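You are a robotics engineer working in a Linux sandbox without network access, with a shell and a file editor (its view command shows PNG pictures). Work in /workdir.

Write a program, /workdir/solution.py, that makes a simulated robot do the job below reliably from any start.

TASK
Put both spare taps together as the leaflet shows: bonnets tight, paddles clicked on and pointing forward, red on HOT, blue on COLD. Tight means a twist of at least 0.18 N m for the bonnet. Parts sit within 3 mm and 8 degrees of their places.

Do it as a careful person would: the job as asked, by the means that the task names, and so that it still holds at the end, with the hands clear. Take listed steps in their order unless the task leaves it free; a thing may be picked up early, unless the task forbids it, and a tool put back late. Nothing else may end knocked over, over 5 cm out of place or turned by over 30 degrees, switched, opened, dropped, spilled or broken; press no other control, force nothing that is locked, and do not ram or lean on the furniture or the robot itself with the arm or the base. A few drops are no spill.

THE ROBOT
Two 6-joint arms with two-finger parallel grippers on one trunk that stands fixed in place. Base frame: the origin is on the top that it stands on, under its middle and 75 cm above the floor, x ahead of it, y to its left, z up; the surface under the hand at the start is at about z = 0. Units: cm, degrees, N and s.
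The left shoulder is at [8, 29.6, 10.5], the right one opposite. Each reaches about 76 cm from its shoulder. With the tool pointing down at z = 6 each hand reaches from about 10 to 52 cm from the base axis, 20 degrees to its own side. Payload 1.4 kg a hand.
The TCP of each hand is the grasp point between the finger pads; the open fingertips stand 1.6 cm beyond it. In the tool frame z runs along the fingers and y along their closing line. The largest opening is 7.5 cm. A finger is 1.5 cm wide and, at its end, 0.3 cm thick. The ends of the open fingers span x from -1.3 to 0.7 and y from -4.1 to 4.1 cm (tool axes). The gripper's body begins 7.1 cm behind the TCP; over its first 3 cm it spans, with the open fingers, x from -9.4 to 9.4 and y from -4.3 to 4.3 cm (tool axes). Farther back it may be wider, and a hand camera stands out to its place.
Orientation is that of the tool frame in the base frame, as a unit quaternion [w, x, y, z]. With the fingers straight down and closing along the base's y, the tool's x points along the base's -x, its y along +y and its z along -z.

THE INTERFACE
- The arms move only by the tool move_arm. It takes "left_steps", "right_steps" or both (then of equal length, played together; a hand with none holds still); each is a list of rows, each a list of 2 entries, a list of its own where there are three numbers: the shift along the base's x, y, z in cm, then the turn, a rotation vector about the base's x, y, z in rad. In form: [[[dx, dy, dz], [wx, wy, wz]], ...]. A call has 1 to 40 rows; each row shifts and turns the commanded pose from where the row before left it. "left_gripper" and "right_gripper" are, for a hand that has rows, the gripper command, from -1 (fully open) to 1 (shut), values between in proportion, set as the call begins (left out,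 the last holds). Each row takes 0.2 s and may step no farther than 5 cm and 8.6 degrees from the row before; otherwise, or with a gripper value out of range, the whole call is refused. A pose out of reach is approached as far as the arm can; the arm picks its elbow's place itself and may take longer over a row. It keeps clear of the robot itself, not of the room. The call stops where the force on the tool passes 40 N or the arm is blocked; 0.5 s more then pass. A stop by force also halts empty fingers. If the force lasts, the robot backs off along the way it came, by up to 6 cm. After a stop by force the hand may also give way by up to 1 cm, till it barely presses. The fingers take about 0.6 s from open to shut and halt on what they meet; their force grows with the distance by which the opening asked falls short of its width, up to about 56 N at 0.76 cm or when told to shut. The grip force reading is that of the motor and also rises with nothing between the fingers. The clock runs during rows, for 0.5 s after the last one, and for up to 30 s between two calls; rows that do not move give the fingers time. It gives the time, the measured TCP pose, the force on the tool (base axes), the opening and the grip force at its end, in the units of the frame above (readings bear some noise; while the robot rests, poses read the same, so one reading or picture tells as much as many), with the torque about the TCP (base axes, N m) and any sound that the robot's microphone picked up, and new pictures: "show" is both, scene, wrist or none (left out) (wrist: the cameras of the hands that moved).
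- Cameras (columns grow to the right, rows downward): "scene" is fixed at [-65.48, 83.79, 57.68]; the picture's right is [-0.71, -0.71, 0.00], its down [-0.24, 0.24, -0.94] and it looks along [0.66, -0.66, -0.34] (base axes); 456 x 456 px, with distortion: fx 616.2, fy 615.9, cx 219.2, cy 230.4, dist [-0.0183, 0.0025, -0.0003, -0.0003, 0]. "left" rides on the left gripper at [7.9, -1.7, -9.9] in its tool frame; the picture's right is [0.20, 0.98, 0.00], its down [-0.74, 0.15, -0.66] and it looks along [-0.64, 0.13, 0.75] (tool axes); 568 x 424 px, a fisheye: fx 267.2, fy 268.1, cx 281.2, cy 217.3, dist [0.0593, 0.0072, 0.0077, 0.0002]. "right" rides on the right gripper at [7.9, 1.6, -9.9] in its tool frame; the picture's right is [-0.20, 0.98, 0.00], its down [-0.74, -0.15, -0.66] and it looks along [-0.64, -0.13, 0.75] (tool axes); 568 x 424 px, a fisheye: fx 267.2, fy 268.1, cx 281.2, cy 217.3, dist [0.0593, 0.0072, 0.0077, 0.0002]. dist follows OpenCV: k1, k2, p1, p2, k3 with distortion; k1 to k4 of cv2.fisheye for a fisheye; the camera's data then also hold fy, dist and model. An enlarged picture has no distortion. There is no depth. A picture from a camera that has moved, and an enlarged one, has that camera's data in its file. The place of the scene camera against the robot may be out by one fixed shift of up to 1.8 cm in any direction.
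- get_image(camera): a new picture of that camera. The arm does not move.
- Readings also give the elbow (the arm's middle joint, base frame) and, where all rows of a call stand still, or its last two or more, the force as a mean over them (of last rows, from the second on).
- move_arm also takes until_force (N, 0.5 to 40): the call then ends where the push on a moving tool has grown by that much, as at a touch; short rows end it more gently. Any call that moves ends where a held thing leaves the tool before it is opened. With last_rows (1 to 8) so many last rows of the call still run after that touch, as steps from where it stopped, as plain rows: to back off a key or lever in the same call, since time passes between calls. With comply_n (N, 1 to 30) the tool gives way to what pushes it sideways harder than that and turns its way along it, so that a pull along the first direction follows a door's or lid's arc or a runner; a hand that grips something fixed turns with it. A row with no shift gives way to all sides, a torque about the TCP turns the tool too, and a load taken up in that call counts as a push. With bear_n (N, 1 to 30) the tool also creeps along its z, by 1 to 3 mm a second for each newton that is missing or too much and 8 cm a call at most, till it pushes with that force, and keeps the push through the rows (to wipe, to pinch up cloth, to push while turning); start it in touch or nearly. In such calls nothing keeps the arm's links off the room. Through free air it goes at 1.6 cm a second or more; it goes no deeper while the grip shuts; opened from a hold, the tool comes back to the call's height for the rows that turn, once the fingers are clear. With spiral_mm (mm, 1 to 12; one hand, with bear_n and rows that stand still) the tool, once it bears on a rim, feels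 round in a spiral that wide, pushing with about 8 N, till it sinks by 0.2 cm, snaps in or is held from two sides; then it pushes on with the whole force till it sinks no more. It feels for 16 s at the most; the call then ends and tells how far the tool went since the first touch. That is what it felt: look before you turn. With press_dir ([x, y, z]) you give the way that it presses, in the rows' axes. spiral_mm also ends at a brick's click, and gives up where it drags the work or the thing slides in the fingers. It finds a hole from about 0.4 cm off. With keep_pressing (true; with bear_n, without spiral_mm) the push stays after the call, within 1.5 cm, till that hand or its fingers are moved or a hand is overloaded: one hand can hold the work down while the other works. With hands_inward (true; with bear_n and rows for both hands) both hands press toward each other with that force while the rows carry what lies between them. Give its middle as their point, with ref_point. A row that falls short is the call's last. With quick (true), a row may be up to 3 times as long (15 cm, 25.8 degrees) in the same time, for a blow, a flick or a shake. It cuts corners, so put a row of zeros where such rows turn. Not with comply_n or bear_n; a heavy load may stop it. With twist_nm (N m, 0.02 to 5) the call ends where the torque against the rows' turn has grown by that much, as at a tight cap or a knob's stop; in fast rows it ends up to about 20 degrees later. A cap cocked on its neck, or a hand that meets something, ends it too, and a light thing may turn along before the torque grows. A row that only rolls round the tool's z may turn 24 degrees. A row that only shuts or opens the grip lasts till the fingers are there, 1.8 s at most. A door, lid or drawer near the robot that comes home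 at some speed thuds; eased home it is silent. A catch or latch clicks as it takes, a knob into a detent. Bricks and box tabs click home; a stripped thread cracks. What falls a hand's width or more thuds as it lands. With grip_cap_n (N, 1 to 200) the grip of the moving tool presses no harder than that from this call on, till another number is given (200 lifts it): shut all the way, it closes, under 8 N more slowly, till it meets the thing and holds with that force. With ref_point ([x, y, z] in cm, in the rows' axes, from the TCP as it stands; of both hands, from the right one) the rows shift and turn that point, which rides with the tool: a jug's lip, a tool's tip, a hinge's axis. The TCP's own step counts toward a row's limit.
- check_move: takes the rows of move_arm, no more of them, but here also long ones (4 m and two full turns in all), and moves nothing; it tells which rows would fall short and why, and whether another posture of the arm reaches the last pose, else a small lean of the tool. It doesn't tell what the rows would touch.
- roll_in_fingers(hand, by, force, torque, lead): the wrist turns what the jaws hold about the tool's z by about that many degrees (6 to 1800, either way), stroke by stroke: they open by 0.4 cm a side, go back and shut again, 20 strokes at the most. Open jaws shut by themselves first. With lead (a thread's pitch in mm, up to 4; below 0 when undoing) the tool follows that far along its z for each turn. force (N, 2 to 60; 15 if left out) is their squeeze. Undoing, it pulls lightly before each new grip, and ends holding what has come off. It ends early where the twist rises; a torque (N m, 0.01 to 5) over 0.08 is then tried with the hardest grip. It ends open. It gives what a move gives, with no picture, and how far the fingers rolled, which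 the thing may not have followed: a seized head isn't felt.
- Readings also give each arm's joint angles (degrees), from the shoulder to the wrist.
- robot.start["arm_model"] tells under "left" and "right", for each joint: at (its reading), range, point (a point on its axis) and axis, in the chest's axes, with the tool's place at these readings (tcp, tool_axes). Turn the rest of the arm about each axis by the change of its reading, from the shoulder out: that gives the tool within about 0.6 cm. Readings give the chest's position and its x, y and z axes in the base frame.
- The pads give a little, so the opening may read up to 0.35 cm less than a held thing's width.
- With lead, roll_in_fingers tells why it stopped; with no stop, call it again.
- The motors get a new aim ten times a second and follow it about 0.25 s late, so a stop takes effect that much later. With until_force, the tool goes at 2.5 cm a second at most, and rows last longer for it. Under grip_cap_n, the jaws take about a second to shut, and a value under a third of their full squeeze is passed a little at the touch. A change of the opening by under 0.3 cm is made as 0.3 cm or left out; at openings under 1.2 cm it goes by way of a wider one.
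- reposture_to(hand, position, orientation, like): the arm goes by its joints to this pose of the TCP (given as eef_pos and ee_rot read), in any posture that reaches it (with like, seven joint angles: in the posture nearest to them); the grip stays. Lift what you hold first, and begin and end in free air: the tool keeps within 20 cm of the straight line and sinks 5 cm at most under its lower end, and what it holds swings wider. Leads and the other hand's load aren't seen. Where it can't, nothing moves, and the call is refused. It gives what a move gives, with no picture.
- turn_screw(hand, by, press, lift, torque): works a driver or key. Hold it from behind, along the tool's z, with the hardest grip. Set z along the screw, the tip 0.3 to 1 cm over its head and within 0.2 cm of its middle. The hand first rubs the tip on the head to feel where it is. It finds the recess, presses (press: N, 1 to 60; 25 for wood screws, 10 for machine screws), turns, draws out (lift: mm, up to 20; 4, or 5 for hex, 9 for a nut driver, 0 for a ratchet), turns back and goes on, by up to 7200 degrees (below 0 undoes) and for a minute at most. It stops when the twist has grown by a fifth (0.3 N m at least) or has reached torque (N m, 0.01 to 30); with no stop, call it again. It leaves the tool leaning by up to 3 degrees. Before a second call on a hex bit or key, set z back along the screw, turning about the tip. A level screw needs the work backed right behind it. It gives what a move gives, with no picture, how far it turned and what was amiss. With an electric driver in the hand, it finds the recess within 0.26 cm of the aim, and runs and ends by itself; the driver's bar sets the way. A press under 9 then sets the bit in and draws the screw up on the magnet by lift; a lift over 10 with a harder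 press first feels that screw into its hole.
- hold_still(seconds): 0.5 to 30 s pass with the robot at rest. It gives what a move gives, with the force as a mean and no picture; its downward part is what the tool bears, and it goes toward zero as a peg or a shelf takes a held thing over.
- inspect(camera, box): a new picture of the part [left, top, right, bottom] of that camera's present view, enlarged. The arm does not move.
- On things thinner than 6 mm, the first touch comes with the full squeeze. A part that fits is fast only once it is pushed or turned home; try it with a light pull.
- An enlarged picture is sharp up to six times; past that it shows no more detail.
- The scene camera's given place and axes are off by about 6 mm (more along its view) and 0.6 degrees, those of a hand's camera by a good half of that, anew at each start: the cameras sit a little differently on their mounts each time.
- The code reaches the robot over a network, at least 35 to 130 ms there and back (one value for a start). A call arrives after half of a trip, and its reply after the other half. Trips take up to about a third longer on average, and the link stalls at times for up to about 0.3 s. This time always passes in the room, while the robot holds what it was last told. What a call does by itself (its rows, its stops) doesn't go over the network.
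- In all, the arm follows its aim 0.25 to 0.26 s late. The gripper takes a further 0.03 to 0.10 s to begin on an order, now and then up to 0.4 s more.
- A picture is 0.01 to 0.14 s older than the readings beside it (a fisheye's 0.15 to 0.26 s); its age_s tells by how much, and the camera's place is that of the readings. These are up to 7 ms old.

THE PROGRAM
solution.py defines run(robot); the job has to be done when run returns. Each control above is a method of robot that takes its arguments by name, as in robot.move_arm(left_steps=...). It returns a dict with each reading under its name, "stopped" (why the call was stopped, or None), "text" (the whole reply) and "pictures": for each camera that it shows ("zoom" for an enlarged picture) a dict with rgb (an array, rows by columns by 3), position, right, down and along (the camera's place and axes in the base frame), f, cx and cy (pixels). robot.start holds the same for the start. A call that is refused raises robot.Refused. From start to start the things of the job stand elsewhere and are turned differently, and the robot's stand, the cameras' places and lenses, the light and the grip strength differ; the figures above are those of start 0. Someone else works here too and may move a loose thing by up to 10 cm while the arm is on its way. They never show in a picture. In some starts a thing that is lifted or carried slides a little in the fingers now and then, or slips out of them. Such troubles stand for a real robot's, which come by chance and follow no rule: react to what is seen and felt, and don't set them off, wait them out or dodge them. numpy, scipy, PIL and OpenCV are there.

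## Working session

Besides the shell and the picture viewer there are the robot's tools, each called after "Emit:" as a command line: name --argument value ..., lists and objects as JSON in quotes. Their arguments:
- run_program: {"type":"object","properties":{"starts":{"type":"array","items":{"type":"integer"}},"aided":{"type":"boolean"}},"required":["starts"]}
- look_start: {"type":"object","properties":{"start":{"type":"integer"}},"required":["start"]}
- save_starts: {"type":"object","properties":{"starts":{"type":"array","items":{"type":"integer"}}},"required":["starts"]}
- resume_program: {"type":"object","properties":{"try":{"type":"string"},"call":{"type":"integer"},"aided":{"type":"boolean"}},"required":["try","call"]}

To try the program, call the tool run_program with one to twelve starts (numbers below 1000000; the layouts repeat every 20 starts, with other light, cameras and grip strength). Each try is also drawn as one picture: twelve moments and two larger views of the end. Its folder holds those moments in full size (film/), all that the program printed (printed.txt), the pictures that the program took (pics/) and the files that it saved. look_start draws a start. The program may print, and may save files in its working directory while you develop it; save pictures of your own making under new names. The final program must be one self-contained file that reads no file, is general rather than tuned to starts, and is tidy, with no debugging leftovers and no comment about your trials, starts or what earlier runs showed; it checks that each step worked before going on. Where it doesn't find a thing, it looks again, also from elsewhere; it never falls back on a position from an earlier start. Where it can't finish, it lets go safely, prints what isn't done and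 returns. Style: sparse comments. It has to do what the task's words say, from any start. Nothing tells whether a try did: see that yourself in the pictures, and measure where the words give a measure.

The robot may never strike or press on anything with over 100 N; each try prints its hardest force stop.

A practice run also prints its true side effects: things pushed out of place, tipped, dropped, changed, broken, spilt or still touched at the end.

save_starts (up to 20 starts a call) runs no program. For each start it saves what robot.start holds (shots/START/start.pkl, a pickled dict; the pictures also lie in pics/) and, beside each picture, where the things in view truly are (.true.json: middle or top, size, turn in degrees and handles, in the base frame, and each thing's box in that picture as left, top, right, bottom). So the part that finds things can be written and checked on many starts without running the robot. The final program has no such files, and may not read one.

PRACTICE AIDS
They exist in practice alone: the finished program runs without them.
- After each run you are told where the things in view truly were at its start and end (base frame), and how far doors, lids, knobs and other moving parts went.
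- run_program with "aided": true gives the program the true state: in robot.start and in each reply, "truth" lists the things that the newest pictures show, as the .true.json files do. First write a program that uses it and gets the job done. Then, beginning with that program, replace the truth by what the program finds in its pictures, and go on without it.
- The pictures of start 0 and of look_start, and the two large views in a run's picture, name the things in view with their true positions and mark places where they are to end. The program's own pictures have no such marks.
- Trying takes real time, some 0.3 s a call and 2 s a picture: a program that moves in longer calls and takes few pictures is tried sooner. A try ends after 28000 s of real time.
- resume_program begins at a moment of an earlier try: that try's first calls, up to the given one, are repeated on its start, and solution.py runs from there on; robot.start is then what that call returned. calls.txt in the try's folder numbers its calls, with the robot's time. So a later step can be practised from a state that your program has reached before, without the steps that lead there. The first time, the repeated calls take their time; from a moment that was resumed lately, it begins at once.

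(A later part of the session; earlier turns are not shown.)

Emit:
run_program --starts '[370,372,373,374,375,377,378,379,396,380,387,382]' --aided true

```text
start 370: the program ran to its end; ended at 811 s after 436 calls; force stops 0; side effects: none; picture: runs/035_start370/film.png
truly, at the start (base frame, cm): seal cup middle [19.5, 10.2, 1.5], turned 79.0 degrees; valve stem middle [24.6, 25.1, 2.7], turned -115.0 degrees; spring middle [34.8, 27.7, 1.2], turned -115.0 degrees; seal cup middle [21.0, 1.2, 1.5], turned -91.0 degrees; valve stem middle [21.8, -20.7, 2.7], turned 14.0 degrees; spring middle [17.4, -13.1, 1.2], turned -152.0 degrees; bonnet middle [28.9, 15.9, 1.8], turned 73.0 degrees; red paddle middle [30.0, -23.9, 1.3], turned -18.0 degrees; bonnet middle [30.0, -13.0, 1.8], turned -90.0 degrees; blue paddle middle [28.4, 33.6, 1.0], turned -147.0 degrees; leaflet middle [53.5, -20.9, 13.3], turned -92.0 degrees; blue cold water paddle middle [45.0, 34.8, 20.0], turned to -0.0 degrees (shut 0.0, open 20.0); tap holder middle [28.5, 2.0, 3.8], turned -90.0 degrees; drip tray grille middle [48.2, 40.2, 2.8], turned -92.0 degrees; tap kit board middle [28.5, 2.0, 0.7], turned -90.0 degrees; red hot water paddle middle [45.4, 45.1, 20.0], turned to -0.0 degrees (shut 0.0, open 20.0)
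truly, at the end (base frame, cm): valve stem middle [28.3, -3.0, 7.7], turned 33.0 degrees; bonnet middle [28.4, 7.0, 7.3], turned -46.0 degrees; red paddle middle [26.3, 7.0, 9.5], turned -90.0 degrees; bonnet middle [28.3, -3.0, 7.3], turned -162.0 degrees; blue paddle middle [26.2, -3.0, 9.5], turned -90.0 degrees; blue cold water paddle middle [45.0, 34.8, 20.0], turned to -0.0 degrees (shut 0.0, open 20.0); red hot water paddle middle [45.4, 45.1, 20.0], turned to -0.0 degrees (shut 0.0, open 20.0); drip tray grille middle [48.2, 40.2, 2.8], turned -92.0 degrees; drip tray middle [48.2, 40.2, 1.9], turned -92.0 degrees; dispenser plug middle [37.0, -62.5, 18.0], turned 180.0 degrees; leaflet middle [53.5, -20.9, 13.3], turned -92.0 degrees; water dispenser middle [59.0, 39.7, 19.3], turned -92.0 degrees; tap holder middle [28.5, 2.0, 3.8], turned -91.0 degrees; tap kit board middle [28.5, 2.0, 0.7], turned -90.0 degrees; bottle seat middle [61.3, 39.6, 35.3], turned -92.0 degrees; grey and yellow cloth middle [57.3, 12.3, 1.1], its own corners [[49.1, 19.0, 0.3], [44.2, 19.5, 0.3], [55.0, 22.8, 0.3], [48.2, 15.5, 0.8]], 32% lying open
truly, parts that move: blue cold water paddle turns from 0 (shut) to 20 (open) degrees: -0 at the start, -0 to -0 on the way, -0 at the end; red hot water paddle turns from 0 (shut) to 20 (open) degrees: -0 at the start, -0 to -0 on the way, -0 at the end
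271s the left arm finds no clear way; trying again
811s both taps are put together
811s real 1876 cpu 136 calls 436

start 372: the program ran to its end; ended at 864 s after 498 calls; force stops 0; side effects: none; picture: runs/035_start372/film.png
truly, at the start (base frame, cm): seal cup middle [18.4, 4.2, 1.5], turned -118.0 degrees; valve stem middle [24.9, 21.1, 2.2], turned 129.0 degrees; spring middle [38.8, 20.3, 0.7], turned 19.0 degrees; seal cup middle [19.5, -38.4, 1.5], turned -20.0 degrees; valve stem middle [23.7, -34.0, 2.7], turned -59.0 degrees; spring middle [25.7, -30.6, 1.2], turned -128.0 degrees; bonnet middle [29.0, 2.7, 1.8], turned -73.0 degrees; red paddle middle [29.4, -37.6, 1.3], turned 28.0 degrees; bonnet middle [31.8, -28.0, 1.8], turned 1.0 degrees; blue paddle middle [25.6, 11.5, 1.3], turned -172.0 degrees; red hot water paddle middle [45.4, 30.1, 20.0], turned to -0.0 degrees (shut 0.0, open 20.0); leaflet middle [55.7, -44.5, 13.3], turned -94.0 degrees; tap holder middle [28.5, -13.0, 3.8], turned -90.0 degrees; tap kit board middle [28.5, -13.0, 0.7], turned -90.0 degrees; blue cold water paddle middle [45.0, 19.8, 20.0], turned to -0.0 degrees (shut 0.0, open 20.0); drip tray grille middle [48.2, 25.2, 2.8], turned -92.0 degrees
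truly, at the end (base frame, cm): bonnet middle [28.3, -18.0, 7.3], turned -138.0 degrees; red paddle middle [26.2, -8.0, 9.5], turned -89.0 degrees; bonnet middle [28.3, -8.0, 7.3], turned 22.0 degrees; blue paddle middle [26.2, -18.0, 9.5], turned -90.0 degrees; red hot water paddle middle [45.4, 30.1, 20.0], turned to -0.0 degrees (shut 0.0, open 20.0); blue cold water paddle middle [45.0, 19.8, 20.0], turned to -0.0 degrees (shut 0.0, open 20.0); tap holder middle [28.5, -13.0, 3.8], turned -90.0 degrees; tap kit board middle [28.5, -13.0, 0.7], turned -90.0 degrees; drip tray grille middle [48.2, 25.2, 2.8], turned -92.0 degrees; drip tray middle [48.2, 25.2, 1.9], turned -92.0 degrees; leaflet middle [55.7, -44.5, 13.3], turned -94.0 degrees; water dispenser middle [59.0, 24.7, 19.3], turned -92.0 degrees; dispenser plug middle [37.0, -77.5, 18.0], turned 180.0 degrees; bottle seat middle [61.3, 24.6, 35.3], turned -92.0 degrees
truly, parts that move: red hot water paddle turns from 0 (shut) to 20 (open) degrees: -0 at the start, -0 to -0 on the way, -0 at the end; blue cold water paddle turns from 0 (shut) to 20 (open) degrees: -0 at the start, -0 to -0 on the way, -0 at the end
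100s the seal cup did not go onto the HOT tap; trying again
147s the seal cup did not go onto the COLD tap; trying again
864s both taps are put together
864s real 2089 cpu 153 calls 498

start 373: the program ran to its end; ended at 799 s after 430 calls; force stops 0; side effects: none; picture: runs/035_start373/film.png
truly, at the start (base frame, cm): seal cup middle [19.0, -3.7, 1.5], turned 78.0 degrees; valve stem middle [17.1, 12.9, 2.7], turned 21.0 degrees; spring middle [26.8, 13.6, 1.2], turned 76.0 degrees; seal cup middle [25.5, 5.9, 1.5], turned -72.0 degrees; valve stem middle [22.6, -29.1, 2.7], turned -26.0 degrees; bonnet middle [33.0, 7.2, 1.8], turned 104.0 degrees; red paddle middle [27.6, -30.0, 1.3], turned 21.0 degrees; bonnet middle [30.0, -23.0, 1.8], turned -90.0 degrees; blue paddle middle [30.2, 19.3, 1.2], turned -172.0 degrees; red hot water paddle middle [45.4, 35.1, 20.0], turned to -0.0 degrees (shut 0.0, open 20.0); leaflet middle [59.1, -33.6, 13.3], turned -90.0 degrees; blue cold water paddle middle [45.0, 24.8, 20.0], turned to -0.0 degrees (shut 0.0, open 20.0); drip tray grille middle [48.2, 30.2, 2.8], turned -92.0 degrees; drip tray middle [48.2, 30.2, 1.9], turned -92.0 degrees; tap holder middle [28.5, -8.0, 3.8], turned -90.0 degrees; tap kit board middle [28.5, -8.0, 0.7], turned -90.0 degrees
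truly, at the end (base frame, cm): valve stem middle [28.3, -13.0, 7.7], turned 20.0 degrees; bonnet middle [28.3, -3.0, 7.3], turned 35.0 degrees; red paddle middle [26.2, -3.0, 9.5], turned -90.0 degrees; bonnet middle [28.3, -13.0, 7.3], turned -126.0 degrees; blue paddle middle [26.2, -13.0, 9.5], turned -90.0 degrees; red hot water paddle middle [45.4, 35.1, 20.0], turned to -0.0 degrees (shut 0.0, open 20.0); blue cold water paddle middle [45.0, 24.8, 20.0], turned to -0.0 degrees (shut 0.0, open 20.0); drip tray grille middle [48.2, 30.2, 2.8], turned -92.0 degrees; drip tray middle [48.2, 30.2, 1.9], turned -92.0 degrees; tap holder middle [28.5, -8.0, 3.8], turned -90.0 degrees; leaflet middle [59.1, -33.6, 13.3], turned -90.0 degrees; tap kit board middle [28.5, -8.0, 0.7], turned -90.0 degrees; dispenser plug middle [37.0, -72.5, 18.0], turned 180.0 degrees; water dispenser middle [59.0, 29.7, 19.3], turned -92.0 degrees; bottle seat middle [61.3, 29.6, 35.3], turned -92.0 degrees
truly, parts that move: red hot water paddle turns from 0 (shut) to 20 (open) degrees: -0 at the start, -0 to -0 on the way, -0 at the end; blue cold water paddle turns from 0 (shut) to 20 (open) degrees: -0 at the start, -0 to -0 on the way, -0 at the end
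79s the seal cup is not where it was; trying again
799s both taps are put together
799s real 1828 cpu 124 calls 430

start 374: the program ran to its end; ended at 727 s after 432 calls; force stops 0; side effects: none; picture: runs/035_start374/film.png
truly, at the start (base frame, cm): seal cup middle [19.7, -17.2, 1.5], turned -107.0 degrees; valve stem middle [25.8, 14.9, 2.2], turned -102.0 degrees; spring middle [27.1, 2.8, 1.2], turned -124.0 degrees; valve stem middle [24.5, -42.0, 2.7], turned 57.0 degrees; spring middle [17.1, -46.5, 1.2], turned -69.0 degrees; bonnet middle [30.0, -8.0, 1.8], turned -90.0 degrees; red paddle middle [31.5, -46.5, 1.3], turned -90.0 degrees; bonnet middle [34.2, -40.6, 1.8], turned 81.0 degrees; blue paddle middle [17.5, 9.4, 0.8], turned 93.0 degrees; tap holder middle [28.5, -23.0, 3.8], turned -90.0 degrees; tap kit board middle [28.5, -23.0, 0.7], turned -90.0 degrees; red hot water paddle middle [45.4, 20.1, 20.0], turned to -0.0 degrees (shut 0.0, open 20.0); drip tray grille middle [48.2, 15.2, 2.8], turned -92.0 degrees; blue cold water paddle middle [45.0, 9.8, 20.0], turned to -0.0 degrees (shut 0.0, open 20.0); drip tray middle [48.2, 15.2, 1.9], turned -92.0 degrees; grey and yellow cloth middle [57.3, -12.7, 1.1], its own corners [[49.1, -6.0, 0.3], [44.2, -5.5, 0.3], [55.0, -2.2, 0.3], [48.2, -9.5, 0.8]], 32% lying open
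truly, at the end (base frame, cm): seal cup middle [28.3, -18.1, 5.7], turned -122.0 degrees; valve stem middle [28.2, -28.0, 7.7], turned -164.0 degrees; spring middle [28.2, -18.1, 7.6], turned -138.0 degrees; seal cup middle [28.2, -28.1, 5.7], turned -38.0 degrees; valve stem middle [28.2, -18.1, 7.7], turned 120.0 degrees; spring middle [28.2, -27.9, 7.6], turned -9.0 degrees; bonnet middle [28.3, -18.0, 7.3], turned -130.0 degrees; red paddle middle [26.2, -18.0, 9.5], turned -90.0 degrees; bonnet middle [28.2, -28.0, 7.3], turned 48.0 degrees; blue paddle middle [26.2, -28.0, 9.5], turned -90.0 degrees; tap holder middle [28.5, -23.0, 3.8], turned -90.0 degrees; tap kit board middle [28.5, -23.0, 0.7], turned -90.0 degrees; red hot water paddle middle [45.4, 20.1, 20.0], turned to -0.0 degrees (shut 0.0, open 20.0); leaflet middle [56.1, -52.7, 13.3], turned -101.0 degrees; drip tray grille middle [48.2, 15.2, 2.8], turned -92.0 degrees; blue cold water paddle middle [45.0, 9.8, 20.0], turned to -0.0 degrees (shut 0.0, open 20.0)
truly, parts that move: red hot water paddle turns from 0 (shut) to 20 (open) degrees: -0 at the start, -0 to -0 on the way, -0 at the end; blue cold water paddle turns from 0 (shut) to 20 (open) degrees: -0 at the start, -0 to -0 on the way, -0 at the end
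265s the spring did not go onto the HOT tap; trying again
646s the red paddle is not where it was; trying again
727s both taps are put together
727s real 1792 cpu 121 calls 432

start 375: the program ran to its end; ended at 743 s after 422 calls; force stops 0; side effects: none; picture: runs/035_start375/film.png
truly, at the start (base frame, cm): seal cup middle [19.1, -20.9, 1.5], turned 3.0 degrees; valve stem middle [24.6, 1.2, 2.7], turned 130.0 degrees; spring middle [30.2, 13.7, 0.7], turned 81.0 degrees; seal cup middle [25.9, -47.4, 1.5], turned -23.0 degrees; valve stem middle [20.4, -33.3, 2.7], turned 14.0 degrees; spring middle [24.9, -41.3, 1.2], turned 77.0 degrees; bonnet middle [28.1, -8.7, 1.8], turned -78.0 degrees; red paddle middle [31.5, -46.5, 1.3], turned -90.0 degrees; bonnet middle [29.7, -40.5, 1.8], turned 47.0 degrees; blue paddle middle [22.3, 13.0, 0.8], turned 168.0 degrees; red hot water paddle middle [45.4, 20.1, 20.0], turned to -0.0 degrees (shut 0.0, open 20.0); blue cold water paddle middle [45.0, 9.8, 20.0], turned to -0.0 degrees (shut 0.0, open 20.0); drip tray grille middle [48.2, 15.2, 2.8], turned -92.0 degrees; drip tray middle [48.2, 15.2, 1.9], turned -92.0 degrees; water dispenser middle [59.0, 14.7, 19.3], turned -92.0 degrees; tap holder middle [28.5, -23.0, 3.8], turned -90.0 degrees
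truly, at the end (base frame, cm): valve stem middle [28.2, -27.9, 7.7], turned 45.0 degrees; bonnet middle [28.3, -18.0, 7.3], turned -177.0 degrees; red paddle middle [26.2, -18.0, 9.5], turned -90.0 degrees; bonnet middle [28.3, -28.0, 7.3], turned 27.0 degrees; blue paddle middle [26.2, -28.0, 9.5], turned -90.0 degrees; tap holder middle [28.5, -23.0, 3.8], turned -90.0 degrees; tap kit board middle [28.5, -23.0, 0.7], turned -90.0 degrees; red hot water paddle middle [45.4, 20.1, 20.0], turned to -0.0 degrees (shut 0.0, open 20.0); leaflet middle [54.7, -49.5, 13.3], turned -96.0 degrees; blue cold water paddle middle [45.0, 9.8, 20.0], turned to -0.0 degrees (shut 0.0, open 20.0); drip tray grille middle [48.2, 15.2, 2.8], turned -92.0 degrees; drip tray middle [48.2, 15.2, 1.9], turned -92.0 degrees; water dispenser middle [59.0, 14.7, 19.3], turned -92.0 degrees; grey and yellow cloth middle [57.3, -12.7, 1.1], its own corners [[49.1, -6.0, 0.3], [44.2, -5.5, 0.3], [55.0, -2.2, 0.3], [48.2, -9.5, 0.8]], 32% lying open
truly, parts that move: red hot water paddle turns from 0 (shut) to 20 (open) degrees: -0 at the start, -0 to -0 on the way, -0 at the end; blue cold water paddle turns from 0 (shut) to 20 (open) degrees: -0 at the start, -0 to -0 on the way, -0 at the end
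743s both taps are put together
743s real 1717 cpu 114 calls 422

start 377: the program ran to its end; ended at 842 s after 508 calls; force stops 0; side effects: none; picture: runs/035_start377/film.png
truly, at the start (base frame, cm): seal cup middle [21.0, -0.8, 1.5], turned 170.0 degrees; valve stem middle [17.7, 21.5, 2.2], turned -122.0 degrees; spring middle [32.3, 17.8, 1.2], turned -116.0 degrees; seal cup middle [16.7, 3.5, 1.5], turned -22.0 degrees; valve stem middle [21.0, -17.5, 2.7], turned -18.0 degrees; spring middle [23.5, -22.3, 1.2], turned 83.0 degrees; bonnet middle [30.0, 7.0, 1.8], turned -90.0 degrees; red paddle middle [26.8, -31.0, 1.3], turned -58.0 degrees; bonnet middle [30.1, -21.9, 1.8], turned -111.0 degrees; blue paddle middle [25.5, 18.6, 1.3], turned 12.0 degrees; red hot water paddle middle [45.4, 35.1, 20.0], turned to -0.0 degrees (shut 0.0, open 20.0); leaflet middle [56.0, -40.0, 13.3], turned -92.0 degrees; blue cold water paddle middle [45.0, 24.8, 20.0], turned to -0.0 degrees (shut 0.0, open 20.0); drip tray grille middle [48.2, 30.2, 2.8], turned -92.0 degrees; drip tray middle [48.2, 30.2, 1.9], turned -92.0 degrees; tap holder middle [28.5, -8.0, 3.8], turned -90.0 degrees
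truly, at the end (base frame, cm): valve stem middle [28.2, -13.0, 7.7], turned -23.0 degrees; bonnet middle [28.3, -3.0, 7.3], turned -161.0 degrees; red paddle middle [26.3, -3.0, 9.5], turned -90.0 degrees; bonnet middle [28.3, -13.0, 7.3], turned -127.0 degrees; blue paddle middle [26.2, -13.0, 9.5], turned -90.0 degrees; red hot water paddle middle [45.4, 35.1, 20.0], turned to -0.0 degrees (shut 0.0, open 20.0); blue cold water paddle middle [45.0, 24.8, 20.0], turned to -0.0 degrees (shut 0.0, open 20.0); drip tray grille middle [48.2, 30.2, 2.8], turned -92.0 degrees; drip tray middle [48.2, 30.2, 1.9], turned -92.0 degrees; leaflet middle [56.0, -40.0, 13.3], turned -92.0 degrees; tap holder middle [28.5, -8.0, 3.8], turned -90.0 degrees; tap kit board middle [28.5, -8.0, 0.7], turned -90.0 degrees; dispenser plug middle [37.0, -72.5, 18.0], turned 180.0 degrees; water dispenser middle [59.0, 29.7, 19.3], turned -92.0 degrees; bottle seat middle [61.3, 29.6, 35.3], turned -92.0 degrees
truly, parts that move: red hot water paddle turns from 0 (shut) to 20 (open) degrees: -0 at the start, -0 to -0 on the way, -0 at the end; blue cold water paddle turns from 0 (shut) to 20 (open) degrees: -0 at the start, -0 to -0 on the way, -0 at the end
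95s the seal cup did not go onto the COLD tap; trying again
114s the seal cup is not where it was; trying again
291s the spring did not go onto the HOT tap; trying again
310s the spring did not go onto the HOT tap; trying again
842s both taps are put together
842s real 2032 cpu 154 calls 508

start 378: the program ran to its end; ended at 804 s after 486 calls; force stops 0; side effects: none; picture: runs/035_start378/film.png
truly, at the start (base frame, cm): seal cup middle [17.0, 21.7, 1.5], turned -35.0 degrees; valve stem middle [25.1, 32.6, 2.7], turned -149.0 degrees; spring middle [16.0, 44.9, 0.7], turned -72.0 degrees; seal cup middle [20.1, 18.0, 1.5], turned -170.0 degrees; valve stem middle [20.5, -11.8, 2.7], turned -10.0 degrees; bonnet middle [28.8, 26.0, 1.8], turned -73.0 degrees; red paddle middle [31.5, -11.5, 1.3], turned -90.0 degrees; bonnet middle [29.1, -5.5, 1.8], turned 18.0 degrees; blue paddle middle [32.6, 42.5, 1.1], turned 159.0 degrees; tap holder middle [28.5, 12.0, 3.8], turned -90.0 degrees; tap kit board middle [28.5, 12.0, 0.7], turned -90.0 degrees; grey and yellow cloth middle [57.3, 22.3, 1.1], its own corners [[49.1, 29.0, 0.3], [44.2, 29.5, 0.3], [55.0, 32.8, 0.3], [48.2, 25.5, 0.8]], 32% lying open; dispenser plug middle [37.0, -52.5, 18.0], turned 180.0 degrees; blue cold water paddle middle [45.0, 44.8, 20.0], turned to -0.0 degrees (shut 0.0, open 20.0); leaflet middle [60.6, -7.9, 13.3], turned -89.0 degrees; drip tray grille middle [48.2, 50.2, 2.8], turned -92.0 degrees
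truly, at the end (base frame, cm): valve stem middle [28.3, 6.9, 7.7], turned -49.0 degrees; bonnet middle [28.3, 17.0, 7.3], turned -114.0 degrees; red paddle middle [26.2, 17.0, 9.5], turned -90.0 degrees; bonnet middle [28.3, 7.0, 7.3], turned 5.0 degrees; blue paddle middle [26.2, 6.9, 9.5], turned -90.0 degrees; dispenser plug middle [37.0, -52.5, 18.0], turned 180.0 degrees; blue cold water paddle middle [45.0, 44.8, 20.0], turned to -0.0 degrees (shut 0.0, open 20.0); red hot water paddle middle [45.4, 55.1, 20.0], turned to -0.0 degrees (shut 0.0, open 20.0); drip tray grille middle [48.2, 50.2, 2.8], turned -92.0 degrees; drip tray middle [48.2, 50.2, 1.9], turned -92.0 degrees; tap holder middle [28.5, 12.0, 3.8], turned -90.0 degrees; tap kit board middle [28.5, 12.0, 0.7], turned -90.0 degrees; water dispenser middle [59.0, 49.7, 19.3], turned -92.0 degrees; grey and yellow cloth middle [57.3, 22.3, 1.1], its own corners [[49.1, 29.0, 0.3], [44.2, 29.5, 0.3], [55.0, 32.8, 0.3], [48.2, 25.5, 0.8]], 32% lying open; bottle seat middle [61.3, 49.6, 35.3], turned -92.0 degrees
truly, parts that move: blue cold water paddle turns from 0 (shut) to 20 (open) degrees: -0 at the start, -0 to -0 on the way, -0 at the end; red hot water paddle turns from 0 (shut) to 20 (open) degrees: -0 at the start, -0 to -0 on the way, -0 at the end
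124s the seal cup is not where it was; trying again
713s stopped in row 10 (left hand): the held thing left the tool; trying again
804s both taps are put together
804s real 1940 cpu 147 calls 486

start 379: the program ran to its end; ended at 1703 s after 1338 calls; force stops 0; side effects: none; picture: runs/035_start379/film.png
truly, at the start (base frame, cm): seal cup middle [20.6, -6.7, 1.5], turned -96.0 degrees; valve stem middle [32.5, 14.9, 2.7], turned 77.0 degrees; spring middle [18.4, 14.9, 1.2], turned 125.0 degrees; seal cup middle [16.6, -2.3, 1.5], turned -66.0 degrees; valve stem middle [20.9, -2.8, 2.7], turned 150.0 degrees; bonnet middle [32.4, 10.5, 1.8], turned -90.0 degrees; red paddle middle [29.5, -32.8, 1.3], turned 168.0 degrees; bonnet middle [33.1, -21.8, 1.8], turned -134.0 degrees; blue paddle middle [15.4, 24.6, 0.8], turned 160.0 degrees; leaflet middle [55.1, -29.1, 13.3], turned -82.0 degrees; red hot water paddle middle [45.4, 35.1, 20.0], turned to -0.0 degrees (shut 0.0, open 20.0); blue cold water paddle middle [45.0, 24.8, 20.0], turned to -0.0 degrees (shut 0.0, open 20.0); drip tray grille middle [48.2, 30.2, 2.8], turned -92.0 degrees; drip tray middle [48.2, 30.2, 1.9], turned -92.0 degrees; tap holder middle [28.5, -8.0, 3.8], turned -90.0 degrees; tap kit board middle [28.5, -8.0, 0.7], turned -90.0 degrees
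truly, at the end (base frame, cm): valve stem middle [28.2, -13.0, 7.7], turned 123.0 degrees; spring middle [28.2, -13.0, 7.6], turned 86.0 degrees; bonnet middle [28.3, -3.0, 7.3], turned -142.0 degrees; red paddle middle [26.2, -3.0, 9.5], turned -90.0 degrees; bonnet middle [28.3, -13.0, 7.3], turned 152.0 degrees; blue paddle middle [15.4, 24.6, 0.8], turned 160.0 degrees; red hot water paddle middle [45.4, 35.1, 20.0], turned to -0.0 degrees (shut 0.0, open 20.0); blue cold water paddle middle [45.0, 24.8, 20.0], turned to -0.0 degrees (shut 0.0, open 20.0); drip tray grille middle [48.2, 30.2, 2.8], turned -92.0 degrees; drip tray middle [48.2, 30.2, 1.9], turned -92.0 degrees; leaflet middle [55.1, -29.1, 13.3], turned -82.0 degrees; tap holder middle [28.5, -8.0, 3.8], turned -90.0 degrees; tap kit board middle [28.5, -8.0, 0.7], turned -90.0 degrees; dispenser plug middle [37.0, -72.5, 18.0], turned 180.0 degrees; water dispenser middle [59.0, 29.7, 19.3], turned -92.0 degrees; bottle seat middle [61.3, 29.6, 35.3], turned -92.0 degrees
truly, parts that move: red hot water paddle turns from 0 (shut) to 20 (open) degrees: -0 at the start, -0 to -0 on the way, -0 at the end; blue cold water paddle turns from 0 (shut) to 20 (open) degrees: -0 at the start, -0 to -0 on the way, -0 at the end
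135s the seal cup did not go onto the HOT tap; trying again
700s stopped in row 17 (right hand): the held thing left the tool; trying again
766s no way found to get the part onto a tap; trying again
766s no way found to get the part onto a tap; trying again
927s no blue paddle is to be had; trying again
927s no way found to get the part onto a tap; trying again
927s no way found to get the part onto a tap; trying again
1107s no blue paddle is to be had; trying again
1107s no way found to get the part onto a tap; trying again
1107s no way found to get the part onto a tap; trying again
1274s no blue paddle is to be had; trying again
1274s no way found to get the part onto a tap; trying again
1274s no way found to get the part onto a tap; trying again
1468s no blue paddle is to be had; trying again
1468s no way found to get the part onto a tap; trying again
1468s no way found to get the part onto a tap; trying again
1646s no blue paddle is to be had; trying again
1646s no way found to get the part onto a tap; trying again
1646s giving up: too many setbacks
1702s not done: blue paddle on COLD
1702s real 3705 cpu 819 calls 1338

start 396: the program ran to its end; ended at 800 s after 455 calls; force stops 0; side effects: none; picture: runs/035_start396/film.png
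truly, at the start (base frame, cm): seal cup middle [16.8, 2.3, 1.5], turned 32.0 degrees; valve stem middle [26.8, 28.2, 2.7], turned 63.0 degrees; spring middle [34.5, 29.1, 1.2], turned -84.0 degrees; seal cup middle [18.6, -6.6, 1.5], turned -126.0 degrees; valve stem middle [18.8, -23.2, 2.7], turned -164.0 degrees; bonnet middle [28.5, 15.6, 1.8], turned 41.0 degrees; red paddle middle [27.1, -19.3, 1.3], turned -17.0 degrees; bonnet middle [31.4, -12.3, 1.8], turned -57.0 degrees; blue paddle middle [20.6, 33.4, 1.1], turned -154.0 degrees; leaflet middle [57.4, -21.4, 13.3], turned -82.0 degrees; blue cold water paddle middle [45.0, 34.8, 20.0], turned to -0.0 degrees (shut 0.0, open 20.0); tap holder middle [28.5, 2.0, 3.8], turned -90.0 degrees; tap kit board middle [28.5, 2.0, 0.7], turned -90.0 degrees; drip tray grille middle [48.2, 40.2, 2.8], turned -92.0 degrees; red hot water paddle middle [45.4, 45.1, 20.0], turned to -0.0 degrees (shut 0.0, open 20.0); drip tray middle [48.2, 40.2, 1.9], turned -92.0 degrees
truly, at the end (base frame, cm): valve stem middle [28.2, -3.0, 7.7], turned -132.0 degrees; bonnet middle [28.3, 7.0, 7.3], turned 6.0 degrees; red paddle middle [26.2, 7.0, 9.5], turned -90.0 degrees; bonnet middle [28.3, -3.0, 7.3], turned -79.0 degrees; blue paddle middle [26.2, -3.0, 9.5], turned -90.0 degrees; blue cold water paddle middle [45.0, 34.8, 20.0], turned to -0.0 degrees (shut 0.0, open 20.0); red hot water paddle middle [45.4, 45.1, 20.0], turned to -0.0 degrees (shut 0.0, open 20.0); dispenser plug middle [37.0, -62.5, 18.0], turned 180.0 degrees; drip tray grille middle [48.2, 40.2, 2.8], turned -92.0 degrees; drip tray middle [48.2, 40.2, 1.9], turned -92.0 degrees; leaflet middle [57.4, -21.4, 13.3], turned -82.0 degrees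; water dispenser middle [59.0, 39.7, 19.3], turned -92.0 degrees; tap holder middle [28.5, 2.0, 3.8], turned -90.0 degrees; tap kit board middle [28.5, 2.0, 0.7], turned -90.0 degrees; grey and yellow cloth middle [57.3, 12.3, 1.1], its own corners [[49.1, 19.0, 0.3], [44.2, 19.5, 0.3], [55.0, 22.8, 0.3], [48.2, 15.5, 0.8]], 32% lying open
truly, parts that move: blue cold water paddle turns from 0 (shut) to 20 (open) degrees: -0 at the start, -0 to -0 on the way, -0 at the end; red hot water paddle turns from 0 (shut) to 20 (open) degrees: -0 at the start, -0 to -0 on the way, -0 at the end
153s the seal cup did not go onto the COLD tap; trying again
293s the left arm finds no clear way; trying again
800s both taps are put together
800s real 1852 cpu 139 calls 455

start 380: the program ran to its end; ended at 931 s after 471 calls; force stops 0; side effects: none; picture: runs/035_start380/film.png
truly, at the start (base frame, cm): seal cup middle [18.1, -0.6, 1.5], turned 68.0 degrees; valve stem middle [17.2, 34.0, 2.2], turned -167.0 degrees; spring middle [26.6, 31.7, 0.6], turned -180.0 degrees; seal cup middle [24.5, -17.3, 1.5], turned 142.0 degrees; valve stem middle [16.6, -15.8, 2.7], turned -138.0 degrees; spring middle [17.8, 3.2, 1.2], turned 103.0 degrees; bonnet middle [33.1, 17.1, 1.8], turned 162.0 degrees; red paddle middle [30.0, -22.1, 1.3], turned -12.0 degrees; bonnet middle [30.0, -13.0, 1.8], turned -90.0 degrees; blue paddle middle [32.2, 28.6, 1.3], turned 77.0 degrees; leaflet middle [53.0, -31.2, 13.3], turned -90.0 degrees; blue cold water paddle middle [45.0, 34.8, 20.0], turned to -0.0 degrees (shut 0.0, open 20.0); tap holder middle [28.5, 2.0, 3.8], turned -90.0 degrees; tap kit board middle [28.5, 2.0, 0.7], turned -90.0 degrees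; drip tray grille middle [48.2, 40.2, 2.8], turned -92.0 degrees; red hot water paddle middle [45.4, 45.1, 20.0], turned to -0.0 degrees (shut 0.0, open 20.0)
truly, at the end (base frame, cm): valve stem middle [28.3, -3.0, 7.7], turned -143.0 degrees; bonnet middle [28.3, 7.0, 7.3], turned 88.0 degrees; red paddle middle [26.2, 7.0, 9.5], turned -90.0 degrees; bonnet middle [28.3, -3.0, 7.3], turned -160.0 degrees; blue paddle middle [26.2, -3.0, 9.5], turned -90.0 degrees; dispenser plug middle [37.0, -62.5, 18.0], turned 180.0 degrees; drip tray middle [48.2, 40.2, 1.9], turned -92.0 degrees; leaflet middle [53.0, -31.2, 13.3], turned -90.0 degrees; water dispenser middle [59.0, 39.7, 19.3], turned -92.0 degrees; tap holder middle [28.5, 2.0, 3.8], turned -90.0 degrees; tap kit board middle [28.5, 2.0, 0.7], turned -90.0 degrees; grey and yellow cloth middle [57.3, 12.3, 1.1], its own corners [[49.1, 19.0, 0.3], [44.2, 19.5, 0.3], [55.0, 22.8, 0.3], [48.2, 15.5, 0.8]], 32% lying open
truly, parts that move: blue cold water paddle turns from 0 (shut) to 20 (open) degrees: -0 at the start, -0 to -0 on the way, -0 at the end; red hot water paddle turns from 0 (shut) to 20 (open) degrees: -0 at the start, -0 to -0 on the way, -0 at the end
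124s the seal cup is not where it was; trying again
931s both taps are put together
931s real 2199 cpu 242 calls 471

start 387: the program ran to its end; ended at 990 s after 580 calls; force stops 0; side effects: none; picture: runs/035_start387/film.png
truly, at the start (base frame, cm): seal cup middle [16.6, 7.6, 1.5], turned -140.0 degrees; valve stem middle [33.3, 35.6, 2.2], turned 48.0 degrees; spring middle [16.9, 36.9, 0.7], turned 124.0 degrees; seal cup middle [22.9, -13.9, 1.5], turned -124.0 degrees; valve stem middle [19.4, -23.2, 2.7], turned -22.0 degrees; spring middle [16.6, 2.5, 1.2], turned -59.0 degrees; bonnet middle [28.7, 16.9, 1.8], turned -113.0 degrees; red paddle middle [30.9, -18.6, 1.3], turned 107.0 degrees; bonnet middle [30.0, -13.0, 1.8], turned -90.0 degrees; blue paddle middle [27.1, 25.0, 1.3], turned 176.0 degrees; blue cold water paddle middle [45.0, 34.8, 20.0], turned to -0.0 degrees (shut 0.0, open 20.0); leaflet middle [57.3, -18.9, 13.3], turned -91.0 degrees; tap holder middle [28.5, 2.0, 3.8], turned -90.0 degrees; tap kit board middle [28.5, 2.0, 0.7], turned -90.0 degrees; drip tray grille middle [48.2, 40.2, 2.8], turned -92.0 degrees; red hot water paddle middle [45.4, 45.1, 20.0], turned to -0.0 degrees (shut 0.0, open 20.0)
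truly, at the end (base frame, cm): valve stem middle [28.2, -3.0, 7.7], turned 58.0 degrees; bonnet middle [28.3, 7.0, 7.3], turned -171.0 degrees; red paddle middle [26.2, 7.0, 9.5], turned -90.0 degrees; bonnet middle [28.3, -3.0, 7.3], turned -126.0 degrees; blue paddle middle [26.2, -3.0, 9.5], turned -90.0 degrees; blue cold water paddle middle [45.0, 34.8, 20.0], turned to -0.0 degrees (shut 0.0, open 20.0); red hot water paddle middle [45.4, 45.1, 20.0], turned to -0.0 degrees (shut 0.0, open 20.0); drip tray grille middle [48.2, 40.2, 2.8], turned -92.0 degrees; dispenser plug middle [37.0, -62.5, 18.0], turned 180.0 degrees; drip tray middle [48.2, 40.2, 1.9], turned -92.0 degrees; water dispenser middle [59.0, 39.7, 19.3], turned -92.0 degrees; leaflet middle [57.3, -18.9, 13.3], turned -91.0 degrees; tap holder middle [28.5, 2.0, 3.8], turned -90.0 degrees; tap kit board middle [28.5, 2.0, 0.7], turned -90.0 degrees; bottle seat middle [61.3, 39.6, 35.3], turned -92.0 degrees; grey and yellow cloth middle [57.3, 12.3, 1.1], its own corners [[49.1, 19.0, 0.3], [44.2, 19.5, 0.3], [55.0, 22.8, 0.3], [48.2, 15.5, 0.8]], 32% lying open
truly, parts that move: blue cold water paddle turns from 0 (shut) to 20 (open) degrees: -0 at the start, -0 to -0 on the way, -0 at the end; red hot water paddle turns from 0 (shut) to 20 (open) degrees: -0 at the start, -0 to -0 on the way, -0 at the end
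167s stopped in row 13 (right hand): the held thing left the tool; trying again
180s the valve stem is not where it was; trying again
428s the spring is not where it was; trying again
990s both taps are put together
990s real 2233 cpu 215 calls 580

start 382: the program ran to its end; ended at 856 s after 489 calls; force stops 0; side effects: none; picture: runs/035_start382/film.png
truly, at the start (base frame, cm): seal cup middle [19.8, 2.9, 1.5], turned -84.0 degrees; valve stem middle [16.9, 24.3, 2.2], turned 155.0 degrees; spring middle [19.1, 18.8, 1.2], turned -95.0 degrees; seal cup middle [33.1, -33.8, 1.5], turned 33.0 degrees; valve stem middle [26.6, -33.7, 2.7], turned 8.0 degrees; spring middle [21.3, -16.6, 1.2], turned -46.0 degrees; bonnet middle [29.4, 9.5, 1.8], turned -63.0 degrees; red paddle middle [19.3, -9.5, 1.3], turned -146.0 degrees; bonnet middle [30.9, -26.4, 1.8], turned 119.0 degrees; blue paddle middle [33.7, 21.0, 1.1], turned 179.0 degrees; leaflet middle [57.7, -34.6, 13.3], turned -89.0 degrees; blue cold water paddle middle [45.0, 24.8, 20.0], turned to -0.0 degrees (shut 0.0, open 20.0); drip tray grille middle [48.2, 30.2, 2.8], turned -92.0 degrees; drip tray middle [48.2, 30.2, 1.9], turned -92.0 degrees; tap holder middle [28.5, -8.0, 3.8], turned -90.0 degrees; tap kit board middle [28.5, -8.0, 0.7], turned -90.0 degrees
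truly, at the end (base frame, cm): bonnet middle [28.3, -3.0, 7.3], turned -97.0 degrees; red paddle middle [26.2, -3.0, 9.5], turned -90.0 degrees; bonnet middle [28.3, -13.0, 7.3], turned 101.0 degrees; blue paddle middle [26.2, -13.0, 9.5], turned -90.0 degrees; red hot water paddle middle [45.4, 35.1, 20.0], turned to -0.0 degrees (shut 0.0, open 20.0); blue cold water paddle middle [45.0, 24.8, 20.0], turned to -0.0 degrees (shut 0.0, open 20.0); drip tray grille middle [48.2, 30.2, 2.8], turned -92.0 degrees; drip tray middle [48.2, 30.2, 1.9], turned -92.0 degrees; leaflet middle [57.7, -34.6, 13.3], turned -89.0 degrees; tap holder middle [28.5, -8.0, 3.8], turned -90.0 degrees; tap kit board middle [28.5, -8.0, 0.7], turned -90.0 degrees; dispenser plug middle [37.0, -72.5, 18.0], turned 180.0 degrees; water dispenser middle [59.0, 29.7, 19.3], turned -92.0 degrees; bottle seat middle [61.3, 29.6, 35.3], turned -92.0 degrees
truly, parts that move: blue cold water paddle turns from 0 (shut) to 20 (open) degrees: -0 at the start, -0 to -0 on the way, -0 at the end; red hot water paddle turns from 0 (shut) to 20 (open) degrees: -0 at the start, -0 to -0 on the way, -0 at the end
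138s the seal cup did not go onto the HOT tap; trying again
308s the spring did not go onto the HOT tap; trying again
322s the spring did not go onto the HOT tap; trying again
856s both taps are put together
856s real 2053 cpu 140 calls 489
```

```bash
cd /workdir; cp -r src old/src_035; grep -n "blue paddle\|PRINT" runs/035_start379/trace.txt | cut -c1-170 | sed -n 1,40p; echo; grep -n "choose.*blue paddle" runs/0*_start319/trace.txt runs/0*_start2[0-9]9/trace.txt runs/0*_start39/trace.txt 2>/dev/null | cut -c1-210 | head -20; cat t51.py
```

```text
11:[29 c29 42s]   sight 29 blue paddle 0.85; valve stem 0.72
15:[34 c34 49s]   sight 34 blue paddle 0.87
30:[52 c52 73s]   map blue paddle [16.41 24.87  0.67] lean 0 yaw 68 sc 0.85 trust 180
90:[101 c101 135s] PRINT the seal cup did not go onto the HOT tap; trying again
309:[412 c412 700s] PRINT stopped in row 17 (right hand): the held thing left the tool; trying again
316:[424 c424 724s]   map blue paddle [16.41 24.87  0.67] lean 0 yaw 68 sc 0.85 trust 180
338:[447 c447 766s] ==== insist fit ['blue paddle']
339:[505 c505 766s] PRINT no way found to get the part onto a tap; trying again
341:[564 c564 766s] PRINT no way found to get the part onto a tap; trying again
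343:[564 c564 766s]  search blue paddle
372:[603 c603 916s]   map blue paddle [16.41 24.87  0.67] lean 0 yaw 68 sc 0.85 trust 180
376:[606 c606 927s] PRINT no blue paddle is to be had; trying again
378:[668 c668 927s] PRINT no way found to get the part onto a tap; trying again
380:[728 c728 927s] PRINT no way found to get the part onto a tap; trying again
382:[728 c728 927s]  search blue paddle
384:[733 c733 1043s]   sight 733 blue paddle 0.79
387:[737 c737 1047s]   sight 737 blue paddle 0.83
391:[742 c742 1054s]   sight 742 blue paddle 0.87
414:[768 c768 1094s]   map blue paddle [16.41 24.87  0.67] lean 0 yaw 68 sc 0.85 trust 398
418:[771 c771 1107s] PRINT no blue paddle is to be had; trying again
420:[831 c831 1107s] PRINT no way found to get the part onto a tap; trying again
422:[892 c892 1107s] PRINT no way found to get the part onto a tap; trying again
424:[892 c892 1107s]  search blue paddle
453:[930 c930 1264s]   map blue paddle [16.41 24.87  0.67] lean 0 yaw 68 sc 0.85 trust 398
458:[933 c933 1274s] PRINT no blue paddle is to be had; trying again
460:[994 c994 1274s] PRINT no way found to get the part onto a tap; trying again
462:[1054 c1054 1274s] PRINT no way found to get the part onto a tap; trying again
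464:[1054 c1054 1274s]  search blue paddle
467:[1059 c1059 1395s]   sight 1059 blue paddle 0.86
473:[1067 c1067 1408s]   sight 1067 blue paddle 0.93
495:[1096 c1096 1445s]   sight 1096 blue paddle 0.68
502:[1103 c1103 1458s]   map blue paddle [16.41 24.9   0.7 ] lean 1 yaw 69 sc 0.86 trust 579
506:[1106 c1106 1468s] PRINT no blue paddle is to be had; trying again
508:[1166 c1166 1468s] PRINT no way found to get the part onto a tap; trying again
510:[1227 c1227 1468s] PRINT no way found to get the part onto a tap; trying again
512:[1227 c1227 1468s]  search blue paddle
515:[1232 c1232 1571s]   sight 1232 blue paddle 0.83
518:[1236 c1236 1578s]   sight 1236 blue paddle 0.73
522:[1241 c1241 1584s]   sight 1241 blue paddle 0.85
549:[1274 c1274 1637s]   map blue paddle [16.41 24.9   0.7 ] lean 1 yaw 69 sc 0.86 trust 796

runs/031_start319/trace.txt:359:[459 c459 775s]  choose left cost 6.4 G [15.76 23.04  1.77] yaw -112 pitch 0  blue paddle [16.52 24.93  0.72] lean 1 yaw 68 sc 0.85
runs/031_start319/trace.txt:364:[466 c466 791s]  choose left cost 6.4 G [15.76 23.06  1.83] yaw -111 pitch 1  blue paddle [16.53 24.93  0.74] lean 2 yaw 69 sc 0.85
runs/031_start319/trace.txt:374:[480 c480 816s]  choose right cost 2.2 G [21.09  5.38  2.37] yaw 0 pitch -0  blue paddle [19.05  5.38  1.33] lean 0 yaw 180 sc 1.00
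runs/031_start319/trace.txt:379:[486 c486 830s]  choose right cost 2.2 G [20.97  5.44  2.24] yaw -0 pitch 2  blue paddle [18.96  5.44  1.13] lean 2 yaw 180 sc 0.91
runs/023_start229/trace.txt:326:[431 c431 739s]  choose left cost 7.9 G [15.09 13.52  2.07] yaw -89 pitch -0  blue paddle [15.14 15.57  0.88] lean 5 yaw 91 sc 0.79
runs/023_start229/trace.txt:329:[436 c436 756s]  choose left cost 8.8 G [15.09 13.52  2.07] yaw -89 pitch -0  blue paddle [15.14 15.57  0.88] lean 5 yaw 91 sc 0.79
runs/023_start229/trace.txt:334:[442 c442 764s]  choose left cost 9.1 G [15.05 13.43  2.07] yaw -89 pitch -2  blue paddle [15.1  15.5   0.95] lean 6 yaw 92 sc 0.79
runs/023_start229/trace.txt:345:[457 c457 790s]  choose right cost 2.6 G [20.6   4.94  2.37] yaw 0 pitch 0  blue paddle [18.55  4.94  1.33] lean 0 yaw 180 sc 1.00
runs/023_start229/trace.txt:350:[463 c463 804s]  choose right cost 2.4 G [20.77  5.04  2.25] yaw 0 pitch 1  blue paddle [18.74  5.03  1.17] lean 1 yaw -180 sc 0.90
runs/024_start239/trace.txt:315:[406 c406 762s]  choose left cost 6.5 G [15.67 23.03  1.76] yaw -112 pitch 0  blue paddle [16.42 24.93  0.71] lean 0 yaw 68 sc 0.84
runs/024_start239/trace.txt:320:[413 c413 777s]  choose left cost 6.4 G [15.64 23.02  1.77] yaw -111 pitch 3  blue paddle [16.38 24.87  0.63] lean 3 yaw 69 sc 0.87
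runs/024_start239/trace.txt:330:[427 c427 801s]  choose right cost 2.2 G [21.07  5.39  2.37] yaw 0 pitch -0  blue paddle [19.03  5.39  1.33] lean 0 yaw 180 sc 1.00
runs/024_start239/trace.txt:335:[433 c433 815s]  choose right cost 2.2 G [21.05  5.57  2.22] yaw -0 pitch -0  blue paddle [19.    5.58  1.19] lean 0 yaw 180 sc 0.95
runs/025_start269/trace.txt:323:[437 c437 709s]  choose left cost 7.8 G [15.32 13.58  2.11] yaw -89 pitch -0  blue paddle [15.35 15.63  0.91] lean 4 yaw 91 sc 0.82
runs/025_start269/trace.txt:328:[444 c444 729s]  choose left cost 7.7 G [15.3  13.36  2.05] yaw -88 pitch -3  blue paddle [15.33 15.47  0.83] lean 7 yaw 92 sc 0.80
runs/025_start269/trace.txt:338:[458 c458 759s]  choose right cost 2.1 G [20.82  4.98  2.37] yaw -0 pitch 0  blue paddle [18.78  4.98  1.33] lean 0 yaw -180 sc 1.00
runs/025_start269/trace.txt:343:[464 c464 772s]  choose right cost 2.1 G [20.74  5.14  2.26] yaw -0 pitch 2  blue paddle [18.73  5.15  1.15] lean 2 yaw 180 sc 0.91
runs/027_start299/trace.txt:381:[471 c471 808s]  choose left cost 8.4 G [15.61 22.97  1.77] yaw -97 pitch 0  blue paddle [16.36 24.87  0.71] lean 0 yaw 68 sc 0.84
runs/027_start299/trace.txt:386:[478 c478 828s]  choose left cost 6.4 G [15.63 22.94  1.78] yaw -111 pitch 1  blue paddle [16.38 24.83  0.71] lean 1 yaw 69 sc 0.84
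runs/027_start299/trace.txt:401:[496 c496 859s]  choose right cost 2.9 G [23.36  6.75  2.34] yaw 1 pitch -0  blue paddle [21.32  6.72  1.3 ] lean 0 yaw -179 sc 0.78
from t19 import *
def chain_of(j,t,taps):
    sc=j.scene; K=t.kind; o=''; t0=time.time()
    for _ in range(4):
        P=Plan(sc,j.arms,K,taps,t)
        try:
            s=simplest(lambda r:[P.pickup(None,t,r)]); nx=simplest(lambda r:[P.onward(s.arm,s.held,r)])
        except Trouble: return o+'FAIL %.0fs'%(time.time()-t0)
        o+=f'{s.cost:.1f} '+show(s)+'>'+show(nx)+' '
        if nx.tap: return o+nx.tap+' %.0fs'%(time.time()-t0)
        T=nx.G@s.held.T; t=Thing(K,K.settled(T[:3,:3],sc.grounded(apply(T,K.middle))))
    return o+'LOOP'
if __name__=='__main__':
  n=int(sys.argv[1]); K=next(k for nm,k in KINDS.items() if sys.argv[2] in nm); lean=K.leans[int(sys.argv[3])]; rng=np.random.default_rng(n)
  j=setup(n); sc=j.scene; order=list(KINDS.values()); i=min(order.index(K),4)
  sc.things=[t for t in sc.things if order.index(t.kind)>i or (i==4 and t.kind is not K and not t.kind.round)]
  for nm in TAPS: sc.fitted[nm]=order[:i]
  for _ in range(int(sys.argv[4])):
    p=apply(sc.board,(rng.uniform(-13,9),rng.uniform(-30,36),0)); yaw=rng.uniform(-180,180); tap=['HOT','COLD'][int(p[1]<sc.board[1,3])]
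    t=Thing(K,K.resting(turn(yaw*DEG*UP)@turn([0,lean,0]),sc.grounded(p)))
    if norm((sc.obstacles()[sc.obstacles()[:,2]>.6]-t.middle)[:,:2]).min()<K.radius: continue
    print(n,np.round(p[:2]),round(yaw),tap,chain_of(j,t,[tap]),flush=True)
```

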